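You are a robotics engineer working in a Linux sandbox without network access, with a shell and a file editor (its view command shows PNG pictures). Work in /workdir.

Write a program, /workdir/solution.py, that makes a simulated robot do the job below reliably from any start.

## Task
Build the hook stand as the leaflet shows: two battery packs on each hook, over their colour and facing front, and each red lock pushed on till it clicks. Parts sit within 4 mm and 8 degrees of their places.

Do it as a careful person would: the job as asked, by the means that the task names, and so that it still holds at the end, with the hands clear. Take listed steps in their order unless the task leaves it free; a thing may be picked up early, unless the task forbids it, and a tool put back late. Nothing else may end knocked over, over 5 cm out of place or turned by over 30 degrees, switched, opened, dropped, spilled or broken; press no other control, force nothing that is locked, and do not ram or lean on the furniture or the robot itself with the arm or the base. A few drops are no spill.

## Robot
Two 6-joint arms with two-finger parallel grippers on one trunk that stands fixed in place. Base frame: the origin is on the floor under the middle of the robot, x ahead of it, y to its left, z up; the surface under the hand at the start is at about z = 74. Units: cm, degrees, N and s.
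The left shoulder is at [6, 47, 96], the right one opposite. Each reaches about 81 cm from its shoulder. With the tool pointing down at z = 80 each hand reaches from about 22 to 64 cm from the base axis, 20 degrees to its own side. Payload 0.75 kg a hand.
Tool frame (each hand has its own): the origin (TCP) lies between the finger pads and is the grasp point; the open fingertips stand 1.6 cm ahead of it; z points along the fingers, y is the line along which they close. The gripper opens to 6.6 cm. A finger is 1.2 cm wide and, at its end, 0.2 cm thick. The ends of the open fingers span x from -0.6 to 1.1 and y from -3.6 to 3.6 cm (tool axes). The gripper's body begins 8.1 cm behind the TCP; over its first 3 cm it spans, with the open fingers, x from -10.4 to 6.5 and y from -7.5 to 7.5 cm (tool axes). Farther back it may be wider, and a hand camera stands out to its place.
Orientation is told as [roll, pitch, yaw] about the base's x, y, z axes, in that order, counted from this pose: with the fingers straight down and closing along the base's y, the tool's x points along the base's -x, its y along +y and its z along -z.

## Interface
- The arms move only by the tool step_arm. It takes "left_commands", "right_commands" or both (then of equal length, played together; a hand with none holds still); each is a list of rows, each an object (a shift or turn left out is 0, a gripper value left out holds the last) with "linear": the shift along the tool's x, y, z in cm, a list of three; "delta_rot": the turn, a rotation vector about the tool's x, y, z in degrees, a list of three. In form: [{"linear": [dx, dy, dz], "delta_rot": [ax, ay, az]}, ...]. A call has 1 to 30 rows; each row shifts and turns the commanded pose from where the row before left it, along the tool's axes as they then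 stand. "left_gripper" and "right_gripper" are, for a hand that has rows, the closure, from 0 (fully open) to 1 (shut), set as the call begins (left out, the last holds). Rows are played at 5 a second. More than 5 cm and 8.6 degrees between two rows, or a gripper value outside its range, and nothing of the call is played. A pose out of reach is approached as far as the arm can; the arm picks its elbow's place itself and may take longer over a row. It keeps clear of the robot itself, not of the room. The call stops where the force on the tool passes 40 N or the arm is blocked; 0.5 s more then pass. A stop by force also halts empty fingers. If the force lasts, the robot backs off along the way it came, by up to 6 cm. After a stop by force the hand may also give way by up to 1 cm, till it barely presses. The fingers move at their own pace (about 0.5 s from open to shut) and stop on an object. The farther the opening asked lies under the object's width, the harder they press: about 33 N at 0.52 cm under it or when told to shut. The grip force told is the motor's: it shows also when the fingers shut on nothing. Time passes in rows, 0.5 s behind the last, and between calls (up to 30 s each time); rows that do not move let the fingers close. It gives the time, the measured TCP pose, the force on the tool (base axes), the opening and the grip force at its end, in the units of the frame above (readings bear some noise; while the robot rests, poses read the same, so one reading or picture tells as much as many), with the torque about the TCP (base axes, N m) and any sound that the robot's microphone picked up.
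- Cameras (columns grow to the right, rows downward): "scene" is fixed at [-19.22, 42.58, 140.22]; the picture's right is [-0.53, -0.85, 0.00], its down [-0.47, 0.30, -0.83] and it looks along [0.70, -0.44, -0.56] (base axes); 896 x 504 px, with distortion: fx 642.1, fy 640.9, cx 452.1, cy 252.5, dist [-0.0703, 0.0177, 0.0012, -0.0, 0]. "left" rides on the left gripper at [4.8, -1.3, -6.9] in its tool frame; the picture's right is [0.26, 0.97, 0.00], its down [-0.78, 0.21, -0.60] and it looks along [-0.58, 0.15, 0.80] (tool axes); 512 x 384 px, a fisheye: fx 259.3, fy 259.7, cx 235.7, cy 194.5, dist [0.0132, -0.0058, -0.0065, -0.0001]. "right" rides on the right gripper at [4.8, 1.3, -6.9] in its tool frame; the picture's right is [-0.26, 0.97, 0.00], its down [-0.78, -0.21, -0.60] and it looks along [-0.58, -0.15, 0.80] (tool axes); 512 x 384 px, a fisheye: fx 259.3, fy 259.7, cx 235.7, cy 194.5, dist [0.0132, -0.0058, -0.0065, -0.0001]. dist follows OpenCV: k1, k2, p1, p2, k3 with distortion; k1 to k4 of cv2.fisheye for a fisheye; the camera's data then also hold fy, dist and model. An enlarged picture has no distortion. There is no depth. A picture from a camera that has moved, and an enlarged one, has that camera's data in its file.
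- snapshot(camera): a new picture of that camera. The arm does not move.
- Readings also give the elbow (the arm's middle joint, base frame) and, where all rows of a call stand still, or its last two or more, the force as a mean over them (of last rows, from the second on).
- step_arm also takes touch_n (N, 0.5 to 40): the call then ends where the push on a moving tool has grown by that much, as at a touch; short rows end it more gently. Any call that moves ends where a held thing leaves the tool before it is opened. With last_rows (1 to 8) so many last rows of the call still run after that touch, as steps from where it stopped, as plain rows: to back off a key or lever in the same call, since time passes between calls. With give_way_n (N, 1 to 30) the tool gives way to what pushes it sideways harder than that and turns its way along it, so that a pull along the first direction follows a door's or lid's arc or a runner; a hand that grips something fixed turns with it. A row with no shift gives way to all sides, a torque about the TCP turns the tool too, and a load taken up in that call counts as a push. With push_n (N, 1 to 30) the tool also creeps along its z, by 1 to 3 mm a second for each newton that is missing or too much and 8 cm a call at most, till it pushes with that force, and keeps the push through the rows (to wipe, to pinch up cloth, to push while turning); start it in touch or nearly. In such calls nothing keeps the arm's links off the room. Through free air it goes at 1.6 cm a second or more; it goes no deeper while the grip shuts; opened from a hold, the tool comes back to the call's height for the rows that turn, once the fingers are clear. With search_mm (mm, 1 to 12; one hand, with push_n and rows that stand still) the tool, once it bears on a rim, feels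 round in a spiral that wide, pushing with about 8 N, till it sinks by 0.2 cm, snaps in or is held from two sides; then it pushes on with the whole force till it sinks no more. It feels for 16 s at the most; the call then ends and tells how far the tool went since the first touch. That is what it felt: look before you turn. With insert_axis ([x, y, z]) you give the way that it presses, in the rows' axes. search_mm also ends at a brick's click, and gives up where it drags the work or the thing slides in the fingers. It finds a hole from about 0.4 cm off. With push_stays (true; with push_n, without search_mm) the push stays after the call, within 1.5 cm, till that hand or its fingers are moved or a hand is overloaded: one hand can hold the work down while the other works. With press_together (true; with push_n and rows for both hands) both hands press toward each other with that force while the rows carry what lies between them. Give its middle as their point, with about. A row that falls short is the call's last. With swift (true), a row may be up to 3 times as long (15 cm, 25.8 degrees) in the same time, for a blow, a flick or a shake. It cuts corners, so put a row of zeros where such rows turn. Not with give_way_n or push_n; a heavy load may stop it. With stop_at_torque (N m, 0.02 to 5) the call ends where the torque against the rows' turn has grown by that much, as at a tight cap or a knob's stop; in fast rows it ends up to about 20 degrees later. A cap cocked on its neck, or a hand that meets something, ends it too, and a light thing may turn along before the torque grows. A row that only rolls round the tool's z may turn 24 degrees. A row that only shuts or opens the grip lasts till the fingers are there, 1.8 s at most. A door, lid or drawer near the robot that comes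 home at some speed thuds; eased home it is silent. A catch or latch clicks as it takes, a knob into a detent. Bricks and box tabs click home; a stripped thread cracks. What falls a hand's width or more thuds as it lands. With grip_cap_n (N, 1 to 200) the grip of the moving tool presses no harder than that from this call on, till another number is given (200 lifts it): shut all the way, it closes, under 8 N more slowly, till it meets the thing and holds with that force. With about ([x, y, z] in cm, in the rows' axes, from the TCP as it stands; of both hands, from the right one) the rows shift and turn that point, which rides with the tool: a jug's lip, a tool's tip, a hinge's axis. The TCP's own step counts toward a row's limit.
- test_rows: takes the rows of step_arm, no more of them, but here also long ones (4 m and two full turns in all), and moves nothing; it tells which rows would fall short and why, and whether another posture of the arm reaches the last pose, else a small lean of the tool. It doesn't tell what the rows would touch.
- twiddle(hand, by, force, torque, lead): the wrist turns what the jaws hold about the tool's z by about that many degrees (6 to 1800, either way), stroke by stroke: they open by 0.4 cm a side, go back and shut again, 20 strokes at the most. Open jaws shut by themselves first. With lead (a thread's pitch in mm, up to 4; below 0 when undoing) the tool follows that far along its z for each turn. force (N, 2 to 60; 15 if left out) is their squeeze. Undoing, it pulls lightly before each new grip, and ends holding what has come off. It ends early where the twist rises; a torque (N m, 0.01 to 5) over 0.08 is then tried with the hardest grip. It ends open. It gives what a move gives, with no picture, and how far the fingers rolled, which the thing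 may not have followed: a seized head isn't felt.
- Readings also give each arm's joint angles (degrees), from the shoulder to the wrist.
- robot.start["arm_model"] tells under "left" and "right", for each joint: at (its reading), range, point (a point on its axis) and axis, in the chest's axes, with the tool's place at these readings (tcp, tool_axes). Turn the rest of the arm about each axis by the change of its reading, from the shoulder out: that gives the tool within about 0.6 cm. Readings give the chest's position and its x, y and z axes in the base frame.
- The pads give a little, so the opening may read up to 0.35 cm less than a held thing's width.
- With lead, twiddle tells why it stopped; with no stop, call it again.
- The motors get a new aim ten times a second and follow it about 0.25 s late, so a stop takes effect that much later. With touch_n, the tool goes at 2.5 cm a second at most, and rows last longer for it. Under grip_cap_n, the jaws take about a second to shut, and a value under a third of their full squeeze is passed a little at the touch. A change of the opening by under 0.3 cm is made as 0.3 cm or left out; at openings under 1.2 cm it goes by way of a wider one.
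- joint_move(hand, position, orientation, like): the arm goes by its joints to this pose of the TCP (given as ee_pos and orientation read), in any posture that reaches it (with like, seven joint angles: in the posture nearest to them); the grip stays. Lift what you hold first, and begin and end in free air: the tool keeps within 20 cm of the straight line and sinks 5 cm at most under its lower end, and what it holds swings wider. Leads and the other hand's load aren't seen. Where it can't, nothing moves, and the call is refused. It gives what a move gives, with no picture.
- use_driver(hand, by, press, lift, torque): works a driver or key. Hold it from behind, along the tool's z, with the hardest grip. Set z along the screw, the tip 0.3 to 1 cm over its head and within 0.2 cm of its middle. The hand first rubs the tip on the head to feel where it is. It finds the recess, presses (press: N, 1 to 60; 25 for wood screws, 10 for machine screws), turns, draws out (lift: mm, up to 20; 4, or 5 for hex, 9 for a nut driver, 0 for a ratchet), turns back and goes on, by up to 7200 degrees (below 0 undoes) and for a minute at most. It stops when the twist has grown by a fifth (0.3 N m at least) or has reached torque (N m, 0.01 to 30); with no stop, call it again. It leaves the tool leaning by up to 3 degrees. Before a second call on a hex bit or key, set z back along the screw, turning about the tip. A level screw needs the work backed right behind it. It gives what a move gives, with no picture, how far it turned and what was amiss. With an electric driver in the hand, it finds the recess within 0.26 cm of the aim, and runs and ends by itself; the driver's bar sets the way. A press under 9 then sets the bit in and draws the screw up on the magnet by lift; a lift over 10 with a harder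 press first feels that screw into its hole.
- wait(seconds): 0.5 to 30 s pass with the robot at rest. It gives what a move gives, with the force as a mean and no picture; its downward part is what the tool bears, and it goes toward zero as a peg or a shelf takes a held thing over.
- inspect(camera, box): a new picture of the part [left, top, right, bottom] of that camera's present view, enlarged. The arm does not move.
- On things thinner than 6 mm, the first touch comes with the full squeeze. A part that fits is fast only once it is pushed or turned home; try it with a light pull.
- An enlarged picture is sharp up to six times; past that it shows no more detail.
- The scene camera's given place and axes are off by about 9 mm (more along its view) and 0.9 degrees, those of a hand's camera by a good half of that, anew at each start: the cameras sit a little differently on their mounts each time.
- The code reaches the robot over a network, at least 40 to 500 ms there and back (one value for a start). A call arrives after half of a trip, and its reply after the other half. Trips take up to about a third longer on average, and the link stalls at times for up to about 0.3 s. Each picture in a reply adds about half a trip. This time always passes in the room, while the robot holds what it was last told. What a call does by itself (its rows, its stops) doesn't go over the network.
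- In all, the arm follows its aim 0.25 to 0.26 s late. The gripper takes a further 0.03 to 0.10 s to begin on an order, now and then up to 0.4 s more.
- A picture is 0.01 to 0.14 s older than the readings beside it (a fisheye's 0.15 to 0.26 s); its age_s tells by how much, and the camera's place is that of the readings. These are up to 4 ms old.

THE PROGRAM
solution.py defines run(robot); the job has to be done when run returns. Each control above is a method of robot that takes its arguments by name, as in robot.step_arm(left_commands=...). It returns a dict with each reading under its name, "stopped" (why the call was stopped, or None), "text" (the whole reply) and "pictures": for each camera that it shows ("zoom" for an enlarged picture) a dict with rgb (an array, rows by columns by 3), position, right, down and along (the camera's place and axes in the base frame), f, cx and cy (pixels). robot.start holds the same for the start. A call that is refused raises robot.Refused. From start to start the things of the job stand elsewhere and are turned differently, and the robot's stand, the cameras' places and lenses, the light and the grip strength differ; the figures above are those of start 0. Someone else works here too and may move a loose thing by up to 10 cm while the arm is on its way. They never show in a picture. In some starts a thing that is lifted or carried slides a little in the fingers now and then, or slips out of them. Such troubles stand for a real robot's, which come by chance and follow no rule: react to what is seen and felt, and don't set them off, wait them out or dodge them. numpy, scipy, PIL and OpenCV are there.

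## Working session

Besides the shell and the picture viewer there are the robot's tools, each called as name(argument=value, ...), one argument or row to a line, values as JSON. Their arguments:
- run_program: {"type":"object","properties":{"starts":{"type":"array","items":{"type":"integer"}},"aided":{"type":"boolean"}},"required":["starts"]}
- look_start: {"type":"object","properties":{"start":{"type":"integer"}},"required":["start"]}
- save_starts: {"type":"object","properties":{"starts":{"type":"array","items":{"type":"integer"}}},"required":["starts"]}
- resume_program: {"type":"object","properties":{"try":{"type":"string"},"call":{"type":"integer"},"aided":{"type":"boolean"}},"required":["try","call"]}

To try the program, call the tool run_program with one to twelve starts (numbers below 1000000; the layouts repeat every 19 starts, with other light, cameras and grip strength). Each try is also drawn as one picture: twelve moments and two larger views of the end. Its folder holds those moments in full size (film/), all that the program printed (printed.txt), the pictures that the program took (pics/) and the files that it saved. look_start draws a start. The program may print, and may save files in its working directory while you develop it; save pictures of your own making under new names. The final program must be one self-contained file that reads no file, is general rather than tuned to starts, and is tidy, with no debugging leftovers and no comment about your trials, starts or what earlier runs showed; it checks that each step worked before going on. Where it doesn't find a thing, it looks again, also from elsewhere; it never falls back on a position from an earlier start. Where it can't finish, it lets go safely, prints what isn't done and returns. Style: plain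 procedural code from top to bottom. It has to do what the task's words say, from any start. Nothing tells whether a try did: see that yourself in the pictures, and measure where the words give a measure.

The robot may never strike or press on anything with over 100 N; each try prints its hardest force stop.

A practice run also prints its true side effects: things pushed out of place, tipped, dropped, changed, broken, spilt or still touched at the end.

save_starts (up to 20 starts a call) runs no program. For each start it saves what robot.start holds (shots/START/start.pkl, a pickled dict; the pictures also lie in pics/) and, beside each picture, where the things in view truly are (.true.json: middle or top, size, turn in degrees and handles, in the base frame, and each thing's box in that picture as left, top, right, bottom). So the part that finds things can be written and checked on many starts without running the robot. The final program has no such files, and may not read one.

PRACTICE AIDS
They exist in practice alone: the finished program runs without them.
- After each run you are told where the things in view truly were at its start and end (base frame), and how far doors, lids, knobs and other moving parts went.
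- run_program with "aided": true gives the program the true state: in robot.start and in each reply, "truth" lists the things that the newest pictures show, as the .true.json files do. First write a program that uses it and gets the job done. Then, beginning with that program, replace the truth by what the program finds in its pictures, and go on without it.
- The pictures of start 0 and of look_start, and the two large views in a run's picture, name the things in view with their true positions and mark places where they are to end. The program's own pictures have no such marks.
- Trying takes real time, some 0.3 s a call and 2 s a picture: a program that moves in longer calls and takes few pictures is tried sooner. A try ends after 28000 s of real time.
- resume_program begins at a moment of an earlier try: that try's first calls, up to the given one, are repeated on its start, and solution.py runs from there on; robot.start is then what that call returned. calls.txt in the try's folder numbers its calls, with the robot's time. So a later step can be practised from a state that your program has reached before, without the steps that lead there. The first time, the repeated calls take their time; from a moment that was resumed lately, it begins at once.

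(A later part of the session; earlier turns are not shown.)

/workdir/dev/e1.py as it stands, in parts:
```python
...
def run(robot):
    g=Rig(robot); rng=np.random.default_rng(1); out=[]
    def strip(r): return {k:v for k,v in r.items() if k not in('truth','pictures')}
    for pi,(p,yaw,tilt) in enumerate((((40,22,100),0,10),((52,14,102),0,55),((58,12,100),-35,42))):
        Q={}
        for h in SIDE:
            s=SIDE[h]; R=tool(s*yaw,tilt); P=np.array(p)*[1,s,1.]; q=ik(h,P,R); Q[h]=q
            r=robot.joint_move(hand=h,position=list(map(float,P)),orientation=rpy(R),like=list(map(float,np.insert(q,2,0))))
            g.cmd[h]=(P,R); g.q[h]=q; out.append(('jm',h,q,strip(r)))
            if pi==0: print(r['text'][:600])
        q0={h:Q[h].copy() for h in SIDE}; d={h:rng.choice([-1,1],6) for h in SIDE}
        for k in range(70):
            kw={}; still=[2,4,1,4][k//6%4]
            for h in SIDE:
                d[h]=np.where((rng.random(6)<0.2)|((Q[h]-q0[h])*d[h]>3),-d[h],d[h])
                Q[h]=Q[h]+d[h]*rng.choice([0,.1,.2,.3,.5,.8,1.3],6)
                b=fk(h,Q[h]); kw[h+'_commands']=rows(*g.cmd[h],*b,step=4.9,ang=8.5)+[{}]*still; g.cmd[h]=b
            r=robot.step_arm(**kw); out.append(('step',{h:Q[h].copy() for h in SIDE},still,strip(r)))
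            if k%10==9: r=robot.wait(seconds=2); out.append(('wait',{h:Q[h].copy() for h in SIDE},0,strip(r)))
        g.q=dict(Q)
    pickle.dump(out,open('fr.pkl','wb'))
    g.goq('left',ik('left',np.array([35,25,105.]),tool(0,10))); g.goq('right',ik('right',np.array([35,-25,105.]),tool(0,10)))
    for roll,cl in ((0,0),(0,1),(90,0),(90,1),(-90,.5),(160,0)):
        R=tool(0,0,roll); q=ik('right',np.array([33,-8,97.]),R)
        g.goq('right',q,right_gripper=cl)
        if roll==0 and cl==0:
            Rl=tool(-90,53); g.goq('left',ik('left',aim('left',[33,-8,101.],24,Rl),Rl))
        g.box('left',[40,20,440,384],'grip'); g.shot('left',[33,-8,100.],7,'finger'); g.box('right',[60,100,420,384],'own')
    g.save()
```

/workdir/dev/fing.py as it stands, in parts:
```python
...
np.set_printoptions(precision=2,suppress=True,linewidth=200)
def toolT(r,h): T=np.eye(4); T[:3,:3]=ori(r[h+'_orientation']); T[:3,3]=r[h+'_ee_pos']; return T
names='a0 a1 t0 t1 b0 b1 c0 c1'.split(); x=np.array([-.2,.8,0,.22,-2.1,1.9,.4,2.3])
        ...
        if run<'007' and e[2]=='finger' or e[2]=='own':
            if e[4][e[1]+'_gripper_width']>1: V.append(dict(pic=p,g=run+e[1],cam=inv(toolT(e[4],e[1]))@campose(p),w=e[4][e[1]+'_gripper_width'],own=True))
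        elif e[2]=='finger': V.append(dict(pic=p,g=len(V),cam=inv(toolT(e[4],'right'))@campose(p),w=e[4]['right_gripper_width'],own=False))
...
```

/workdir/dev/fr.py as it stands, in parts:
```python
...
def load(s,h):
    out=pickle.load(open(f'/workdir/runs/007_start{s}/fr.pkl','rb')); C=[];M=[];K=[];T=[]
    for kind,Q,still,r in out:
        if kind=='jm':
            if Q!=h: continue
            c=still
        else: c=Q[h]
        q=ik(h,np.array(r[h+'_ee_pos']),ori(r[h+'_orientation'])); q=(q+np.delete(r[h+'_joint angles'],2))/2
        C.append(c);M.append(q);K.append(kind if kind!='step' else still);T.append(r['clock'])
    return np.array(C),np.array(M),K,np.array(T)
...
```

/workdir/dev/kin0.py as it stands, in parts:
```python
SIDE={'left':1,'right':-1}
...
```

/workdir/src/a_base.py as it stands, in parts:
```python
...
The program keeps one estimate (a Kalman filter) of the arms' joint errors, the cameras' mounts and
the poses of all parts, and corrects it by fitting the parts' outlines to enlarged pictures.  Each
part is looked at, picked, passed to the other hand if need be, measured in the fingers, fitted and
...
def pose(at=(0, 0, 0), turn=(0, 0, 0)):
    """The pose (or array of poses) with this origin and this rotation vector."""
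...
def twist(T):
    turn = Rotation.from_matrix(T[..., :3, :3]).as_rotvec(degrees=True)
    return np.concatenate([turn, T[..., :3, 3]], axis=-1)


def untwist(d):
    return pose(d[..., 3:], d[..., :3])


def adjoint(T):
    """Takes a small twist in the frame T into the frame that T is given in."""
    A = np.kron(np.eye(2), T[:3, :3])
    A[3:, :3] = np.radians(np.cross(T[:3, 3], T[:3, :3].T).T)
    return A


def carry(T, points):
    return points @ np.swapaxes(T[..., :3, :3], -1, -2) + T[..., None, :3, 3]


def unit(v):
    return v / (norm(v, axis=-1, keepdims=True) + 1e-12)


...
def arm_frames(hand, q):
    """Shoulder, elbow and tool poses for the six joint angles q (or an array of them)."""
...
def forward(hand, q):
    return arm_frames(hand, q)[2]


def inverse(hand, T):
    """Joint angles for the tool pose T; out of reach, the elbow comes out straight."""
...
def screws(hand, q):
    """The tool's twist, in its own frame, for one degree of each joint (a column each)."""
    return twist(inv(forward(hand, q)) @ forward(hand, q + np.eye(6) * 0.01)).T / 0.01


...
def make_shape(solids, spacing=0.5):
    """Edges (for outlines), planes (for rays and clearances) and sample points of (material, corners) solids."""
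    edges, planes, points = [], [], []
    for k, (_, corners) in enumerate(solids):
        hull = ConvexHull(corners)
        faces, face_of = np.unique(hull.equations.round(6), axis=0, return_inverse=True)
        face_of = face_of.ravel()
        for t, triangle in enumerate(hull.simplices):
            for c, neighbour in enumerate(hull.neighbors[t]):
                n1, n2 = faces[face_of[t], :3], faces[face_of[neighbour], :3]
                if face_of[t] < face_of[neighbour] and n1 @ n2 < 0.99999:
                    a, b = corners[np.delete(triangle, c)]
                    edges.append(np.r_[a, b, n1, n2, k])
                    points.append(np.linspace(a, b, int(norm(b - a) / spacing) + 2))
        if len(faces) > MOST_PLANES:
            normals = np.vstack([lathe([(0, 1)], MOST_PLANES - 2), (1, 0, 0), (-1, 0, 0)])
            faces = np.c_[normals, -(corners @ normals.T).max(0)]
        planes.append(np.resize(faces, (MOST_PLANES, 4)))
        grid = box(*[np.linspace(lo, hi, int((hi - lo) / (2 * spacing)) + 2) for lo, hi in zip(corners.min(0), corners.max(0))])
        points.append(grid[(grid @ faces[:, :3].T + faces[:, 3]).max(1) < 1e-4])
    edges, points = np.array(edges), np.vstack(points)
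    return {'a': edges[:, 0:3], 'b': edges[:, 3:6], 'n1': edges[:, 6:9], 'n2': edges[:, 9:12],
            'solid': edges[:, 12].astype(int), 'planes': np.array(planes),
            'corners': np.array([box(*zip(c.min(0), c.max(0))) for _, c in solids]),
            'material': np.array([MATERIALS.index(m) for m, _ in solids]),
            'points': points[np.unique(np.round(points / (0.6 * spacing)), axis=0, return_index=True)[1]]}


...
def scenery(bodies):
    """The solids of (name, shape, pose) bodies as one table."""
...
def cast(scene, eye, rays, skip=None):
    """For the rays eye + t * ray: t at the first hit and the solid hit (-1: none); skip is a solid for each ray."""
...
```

View /tmp/a.png

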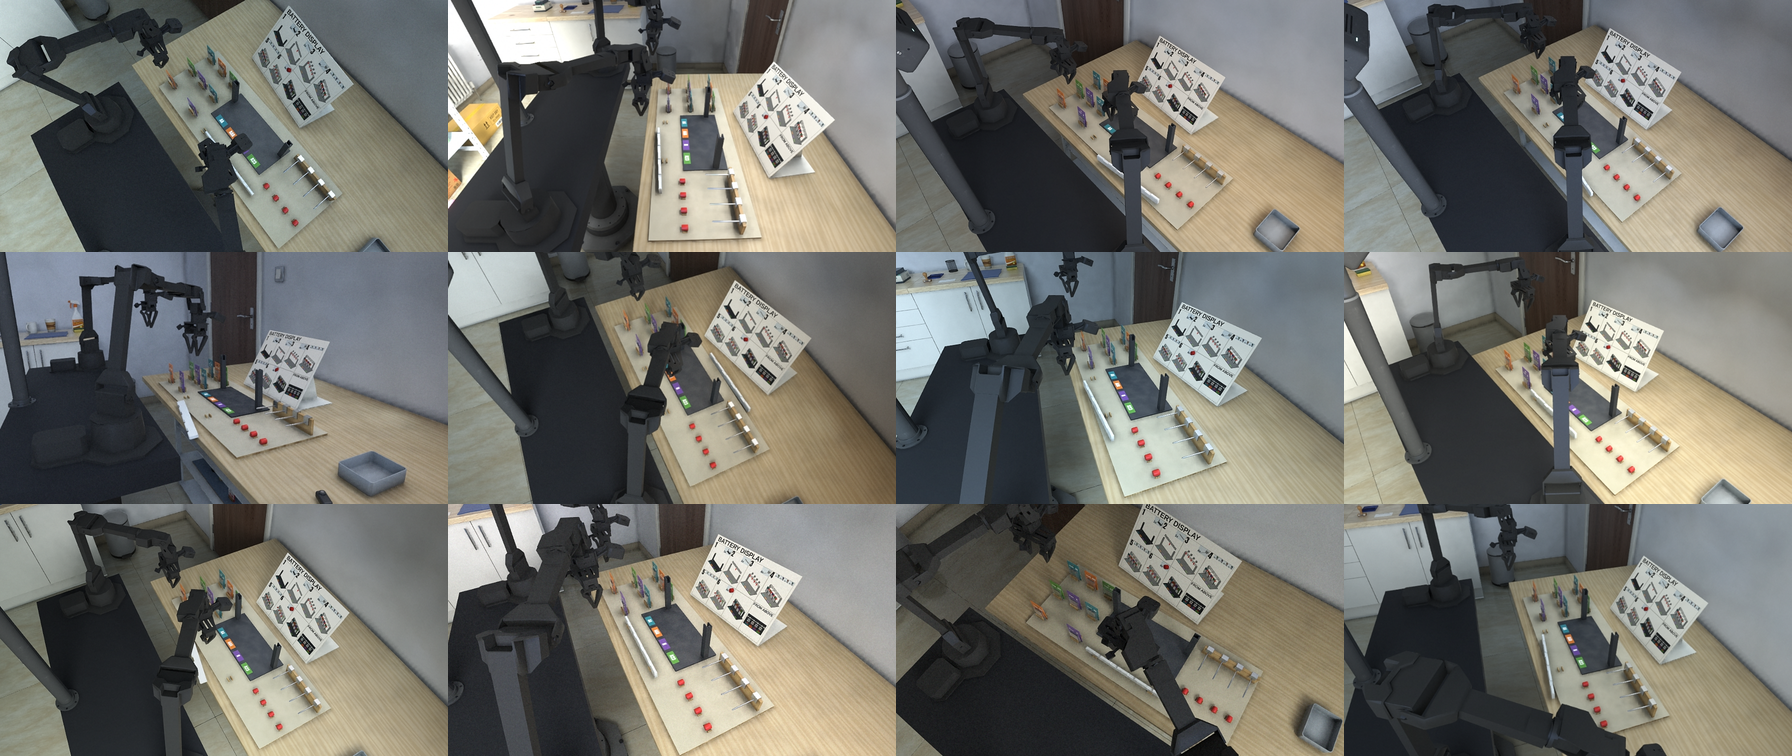

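```bash
cd /workdir/src; cat > b_vision.py <<'E'


# ---------------------------------------------------------------- the estimate
#
# w['nodes'] is a tree of frames.  Each node has six errors in the filter, whose covariance is w['P']:
# for an arm its joints' zero errors, for a camera or a thing a twist in its own frame.

def tool_reading(reply, hand):
    T = pose(reply[hand + '_ee_pos'])
    T[:3, :3] = Rotation.from_euler('xyz', reply[hand + '_orientation'], degrees=True).as_matrix() @ TOOL_DOWN
    return T


def camera_reading(picture):
    T = pose(picture['position'])
    T[:3, :3] = Rotation.from_matrix(np.c_[picture['right'], picture['down'], picture['along']]).as_matrix()
    return T


def take_readings(w, reply):
    for hand in SIDE:
        arm = w['nodes'][hand]
        arm['tool'] = tool_reading(reply, hand)
        arm['width'] = reply[hand + '_gripper_width']
        before = arm.get('q')
        arm['q'] = np.delete(reply[hand + '_joint angles'], 2)
        if before is not None:
            travel = np.minimum(np.abs(arm['q'] - before).sum() / 60, 1)
            w['P'][arm['slot'], arm['slot']] += travel * np.diag([0.04, 0.04, 0.04, 0.08, 0.08, 0.08]) ** 2
        exact = inverse(hand, arm['tool'])
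        if np.abs(exact - arm['q']).max() < 0.4:
            arm['q'] = exact


def add_node(w, name, spread, **fields):
    n = len(w['P'])
    w['P'] = np.pad(w['P'], (0, 6))
    w['P'][n:, n:] = np.diag(np.square(spread))
    w['nodes'][name] = dict(fields, slot=slice(n, n + 6))


def frame(w, name):
    """A node's pose in the base frame, and how that pose's twist (in base axes) follows from the filter's errors."""
    if name is None:
        return np.eye(4), np.zeros((6, len(w['P'])))
    node = w['nodes'][name]
    T, J = frame(w, node['parent'])
    if name in SIDE:
        T = forward(name, node['q'] + node['zero']) @ inv(forward(name, node['q'])) @ node['tool']
        J[:, node['slot']] = adjoint(T) @ screws(name, node['q'] + node['zero'])
    else:
        T = T @ node['T']
        J[:, node['slot']] = adjoint(T)
    return T, J


def where(w, name, seen_from=None):
    return inv(frame(w, seen_from)[0]) @ frame(w, name)[0]


def relative(w, name, seen_from):
    """The pose of a node in another's frame, and how its twist (in its own axes) follows from the filter's errors."""
    (A, JA), (B, JB) = frame(w, seen_from), frame(w, name)
    return inv(A) @ B, adjoint(inv(B)) @ (JB - JA)


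def correct(w, H, information, pull):
    """Kalman update by a measurement of H @ errors, given as its information matrix and vector."""
    gain = w['P'] @ H.T @ inv(np.eye(len(H)) + information @ H @ w['P'] @ H.T)
    errors = gain @ pull
    w['P'] -= gain @ information @ H @ w['P']
    w['P'] = (w['P'] + w['P'].T) / 2
    for name, node in w['nodes'].items():
        if name in SIDE:
            node['zero'] = node['zero'] + errors[node['slot']]
        else:
            node['T'] = node['T'] @ untwist(errors[node['slot']])


def loosen(w, name, spread, about=(0, 0, 0)):
    """Admits that a thing may have moved: by this spread in its parent's axes, turning about a point of its own."""
    node = w['nodes'][name]
    A = adjoint(pose(about) @ inv(pose(-node['T'][:3, 3]) @ node['T']))
    w['P'][node['slot'], node['slot']] += A @ np.diag(np.square(spread)) @ A.T


def attach(w, name, parent):
    """From now on the thing moves with another parent."""
    node = w['nodes'][name]
    T, H = relative(w, name, parent)
    F = np.eye(len(w['P']))
    F[node['slot']] = H
    w['P'] = F @ w['P'] @ F.T
    node.update(parent=parent, T=T)


def put(w, name, parent, T, spread):
    """Forgets what was known of a thing's pose and sets it anew."""
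    node = w['nodes'][name]
    w['P'][node['slot']] = 0
    w['P'][:, node['slot']] = 0
    node.update(parent=parent, T=T)
    loosen(w, name, spread)


def gripper_bodies(hand, T, width):
    return [(hand, FINGER[s], T @ pose((0, s * width / 2, 0))) for s in (1, -1)] + [(hand, PALM[hand], T)]


def arm_bodies(w, hand):
    arm = w['nodes'][hand]
    shoulder, elbow, _ = arm_frames(hand, arm['q'] + arm['zero'])
    return gripper_bodies(hand, where(w, hand), arm['width']) + [(hand, LINK, shoulder), (hand, LINK, elbow)]


def thing_bodies(w, leave_out=()):
    return [(name, node['shape'], where(w, name)) for name, node in w['nodes'].items()
            if 'shape' in node and not node.get('lost') and name not in leave_out]


# ---------------------------------------------------------------- fitting outlines to pictures

def tint(rgb):
    """Two colour ratios and the (played down) brightness, all as logarithms."""
    log = np.log(rgb + np.float32(0.04))
    return np.stack([log[..., 0] - log[..., 1], log[..., 2] - log[..., 1], 0.35 * log.mean(-1)], -1)


TINTS = tint(np.array(list(COLOURS.values())))


def project(picture, points):
    return points[..., :2] / np.maximum(points[..., 2:], 1e-3) * picture['f'] + picture['centre']


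def pixels(image, at):
    at = at.astype(np.float32)
    return cv2.remap(image, at[..., 0], at[..., 1], cv2.INTER_LINEAR, borderMode=cv2.BORDER_REPLICATE)


def outline(picture, camera, scene, body, spacing):
    """Points on the visible silhouette of a body, with outward normals (camera frame) and expected contrast."""
    name, shape, T = body
    M = inv(camera) @ T
    a, b = carry(M, shape['a']), carry(M, shape['b'])
    n1, n2 = shape['n1'] @ M[:3, :3].T, shape['n2'] @ M[:3, :3].T
    good = ((n1 * a).sum(1) * (n2 * a).sum(1) < 0) & (shape['material'][shape['solid']] > TABLE)
    (height, width), f, (cx, cy) = picture['image'].shape[:2], picture['f'], picture['centre']
    start, end = np.zeros(len(a)), np.ones(len(a))
    for border in ((f, 0, cx - 4), (-f, 0, width - 5 - cx), (0, f, cy - 4), (0, -f, height - 5 - cy)):
        da, db = a @ border, b @ border
        crossing = da / np.where(da == db, 1e-9, da - db)
        good &= (da > 0) | (db > 0)
        start = np.where(da < 0, np.maximum(start, crossing), start)
        end = np.where(db < 0, np.minimum(end, crossing), end)
    edge = np.nonzero(good & (end > start))[0]
    a, b = (a + start[:, None] * (b - a))[edge], (a + end[:, None] * (b - a))[edge]
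    total = np.floor(np.cumsum(norm(project(picture, a) - project(picture, b), axis=1)) / spacing + 0.5).astype(int)
    count = np.diff(total, prepend=0)
    k = np.repeat(np.arange(len(edge)), count)
    if not len(k):
        return None
    a, b, edge = a[k], b[k], edge[k]
    u = (np.arange(len(k)) - (total - count)[k] + 0.5) / count[k]
    X = a + (u * a[:, 2] / (u * a[:, 2] + (1 - u) * b[:, 2]))[:, None] * (b - a)
    N = unit(np.cross(a, b))
    N *= np.sign((N * (n1 + n2)[edge]).sum(1))[:, None]
    beside = X + np.maximum(1.5 * X[:, 2:] / f, 0.04) * N
    own = (scene['owner'] == name).argmax() + shape['solid'][edge]
    t, hit = cast(scene, camera[:3, 3], np.vstack([X, beside]) @ camera[:3, :3].T, np.r_[own, own])
    gap = (t.reshape(2, -1) - 1) * norm(X, axis=1)
    material, behind = scene['material'][own], np.where(hit < 0, VAGUE, scene['material'][hit])[len(X):]
    keep = (gap[0] > -0.03) & (gap[1] > -0.3) & (behind != material)
    if not keep.any():
        return None
    contrast = unit(TINTS[material] - TINTS[behind]) * (behind != VAGUE)[:, None]
    return X[keep], N[keep], contrast[keep]


def edges_near(picture, X, N, contrast, reach):
    """Along each outline point's normal: the distances (pixels) and merits of the five best edges within reach."""
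    at, normal = project(picture, X), unit(N[:, :2])
    d = np.arange(-reach - 3, reach + 4)
    line = at[:, None] + d[:, None] * normal[:, None]
    profile = np.mean([pixels(picture['image'], line + s * (normal[:, None, ::-1] * [1, -1])) for s in (-3, -1, 1, 3)], 0)
    inside, outside = (profile[:, :-4] + profile[:, 1:-3]) / 2, (profile[:, 3:-1] + profile[:, 4:]) / 2
    step = norm((inside - outside) @ np.float32([[1, 0, 0.2], [-1, -1, 0.2], [0, 1, 0.2]]), axis=2)
    before, here, after = step[:, :-2], step[:, 1:-1], step[:, 2:]
    peak = (here > before) & (here >= after)
    distance = d[3:-3] + peak * 0.5 * (before - after) / np.minimum(before + after - 2 * here, -1e-9)
    change = (tint(inside) - tint(outside))[:, 1:-1]
    strength = (change ** 2).sum(2)
    agreement = np.where(contrast.any(1)[:, None], (unit(change) * contrast[:, None]).sum(2), 0.5)
    merit = peak * strength / (strength + 0.05 ** 2) * np.clip(0.4 + 0.8 * agreement, 0.1, 1)
    best = np.argsort(-merit, 1)[:, :5]
    return np.take_along_axis(distance, best, 1), np.take_along_axis(merit, best, 1)


def fit(picture, camera, group, others, prior):
    """Moves a rigid group of bodies, within the prior (a covariance in the first one's frame), onto the picture's edges.

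    Returns the twist found, the information that the edges give on it, the number of outline points and the
    share of them that lie on an edge; or None if too little of the group is in view.
    """
    T = group[0][2]
    moved, root = np.eye(4), np.linalg.cholesky(prior + 1e-8 * np.eye(6))
    random = np.random.default_rng(0)
    reach = None
    for _ in range(5):
        bodies = [(name, shape, T @ moved @ inv(T) @ B) for name, shape, B in group]
        scene = scenery(bodies + others)
        found = [o for o in (outline(picture, camera, scene, body, picture['spacing']) for body in bodies) if o]
        if sum(len(o[0]) for o in found) < 8:
            return None
        X, N, contrast = map(np.vstack, zip(*found))
        M = inv(T @ moved) @ camera
        gradient = (N * (picture['f'] / X[:, 2] / norm(N[:, :2], axis=1))[:, None]) @ M[:3, :3].T
        J = np.c_[np.radians(np.cross(carry(M, X), gradient)), gradient]
        W = J @ root
        first = reach is None
        reach = int(np.clip(3 * np.percentile(norm(W, axis=1), 80) + 4 if first else reach / 3, 5, 70))
        distance, merit = edges_near(picture, X, N, contrast, reach)
        so_far = solve(root, twist(moved))
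        x = random.normal(size=(min(reach ** 2 // 4, 300), 6)) * (1 if first else min(reach / np.median(norm(W, axis=1)) / 4, 1))
        x[0] = 0
        for blur in np.geomspace(max(reach / 5, 1.5), 1.2, 4 if reach < 8 else 12):
            miss = distance - (x @ W.T)[..., None]
            match = merit * np.exp(-0.5 * (miss / blur) ** 2)
            total = match.sum(2) + 0.15
            best = np.argsort(((x + so_far) ** 2).sum(1) * 1.5 - np.log(total).sum(1))[:max(len(x) // 2, 3)]
            x, miss, match, total = x[best], miss[best], match[best], total[best]
            weight, pull = match.sum(2) / total / (3 * blur ** 2), (match * miss).sum(2) / total / (3 * blur ** 2)
            x = x + solve((W.T * weight[:, None]) @ W + np.eye(6), (pull @ W - x - so_far)[..., None])[..., 0]
        moved = moved @ untwist(root @ x[0])
        if reach == 5 and np.abs(W @ x[0]).max() < 2.5:
            break
    return {'twist': twist(moved), 'information': (J.T * weight[0]) @ J, 'points': len(X),
            'support': (match[0].sum(1) / total[0]).mean() / 0.87}


def measure(w, picture, names, least_support=0.55):
    """Fits the named things, as one rigid group, to the picture, and corrects the estimate if they are there."""
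    camera = picture['camera']
    bodies = thing_bodies(w) + arm_bodies(w, 'left') + arm_bodies(w, 'right')
    if names[0] in SIDE:
        group = [(names[0], FINGER_PAIRS(w['nodes'][names[0]]['width']), where(w, names[0]))]
    else:
        group = [body for name in names for body in bodies if body[0] == name]
    _, H = relative(w, names[0], camera)
    floor = np.diag(np.square(w['nodes'][names[0]].get('floor', (0.3, 0.3, 0.3, 0.03, 0.03, 0.03)))) * len(names) ** 0.5
    prior = H @ w['P'] @ H.T + floor
    result = fit(picture, where(w, camera), group, [body for body in bodies if body[0] not in names], prior)
    if result and result['support'] >= least_support:
        information = result['information']
        soften = inv(np.eye(6) + information @ floor)
        correct(w, H, soften @ information, soften @ (information + inv(prior)) @ result['twist'])
    return result


def FINGER_PAIRS(width):
    return make_shape([(m, (np.vstack(FINGERTIP[k:k + 2]) + [0, width / 2, 0]) * [1, s, 1])
                       for s in (1, -1) for k, m in enumerate(('black', 'vague', 'vague'))], 5)


def lens_pixels(lens, points):
    """Where points (camera frame) lie in a camera's plain picture."""
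    off_axis = norm(points[:, :2], axis=1, keepdims=True)
    angle = np.arctan2(off_axis, points[:, 2:])
    if lens['model'] != 'fisheye':
        angle = np.tan(np.minimum(angle, 1.0))
    return unit(points[:, :2]) * angle * (1 + lens['dist'][0] * angle ** 2) * lens['f'] + [lens['cx'], lens['cy']]


def take_picture(w, eye, points=None):
    """An enlarged picture of these points (base frame), or of all that the camera sees."""
    camera = eye + ' camera'
    lens = w['nodes'][camera]['lens']
    size = np.array(lens['rgb'].shape[1::-1])
    low, high = (np.zeros(2), size) if eye == 'scene' else (np.array([40, 0]), np.array([430, 330]))
    if points is not None:
        at = np.clip(lens_pixels(lens, carry(inv(where(w, camera)), points)), low, high)
        middle, half = (at.min(0) + at.max(0)) / 2, max(np.ptp(at, axis=0).max() / 2 + 12, 45)
        low, high = np.maximum(middle - half, low), np.minimum(middle + half, high)
    zoom = w['robot'].inspect(camera=eye, box=[int(v) for v in (*low, *high)])['pictures']['zoom']
    if eye in SIDE:
        w['nodes'][eye]['tool'] = camera_reading(zoom) @ inv(w['nodes'][camera]['mount'])
    return {'camera': camera, 'f': zoom['f'], 'centre': np.array([zoom['cx'], zoom['cy']]) - 0.25,
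            'image': cv2.GaussianBlur(zoom['rgb'].astype(np.float32) / 255, (0, 0), 0.8),
            'spacing': 7 if points is None else 10}


def observe(w, picture, first=()):
    """Corrects the estimate by all things in the picture; returns each one's support."""
    def doubt(name):
        T, H = relative(w, name, picture['camera'])
        return np.sqrt(np.trace((H @ w['P'] @ H.T)[3:, 3:])) / norm(T[:3, 3]) * picture['f']

    things = [body[0] for body in thing_bodies(w)]
    if doubt('stand') > 6:
        resting = [name for name in things if w['nodes'][name]['parent'] not in SIDE and name != 'stand']
        measure(w, picture, ['stand'] + resting, 0.45)
    support = {}
    for name in sorted(things, key=lambda n: (n not in ('stand', 'kit'), n in first)):
        result = measure(w, picture, [name])
        if result:
            support[name] = result['support']
    return support
E
```

```text
(no output)
```

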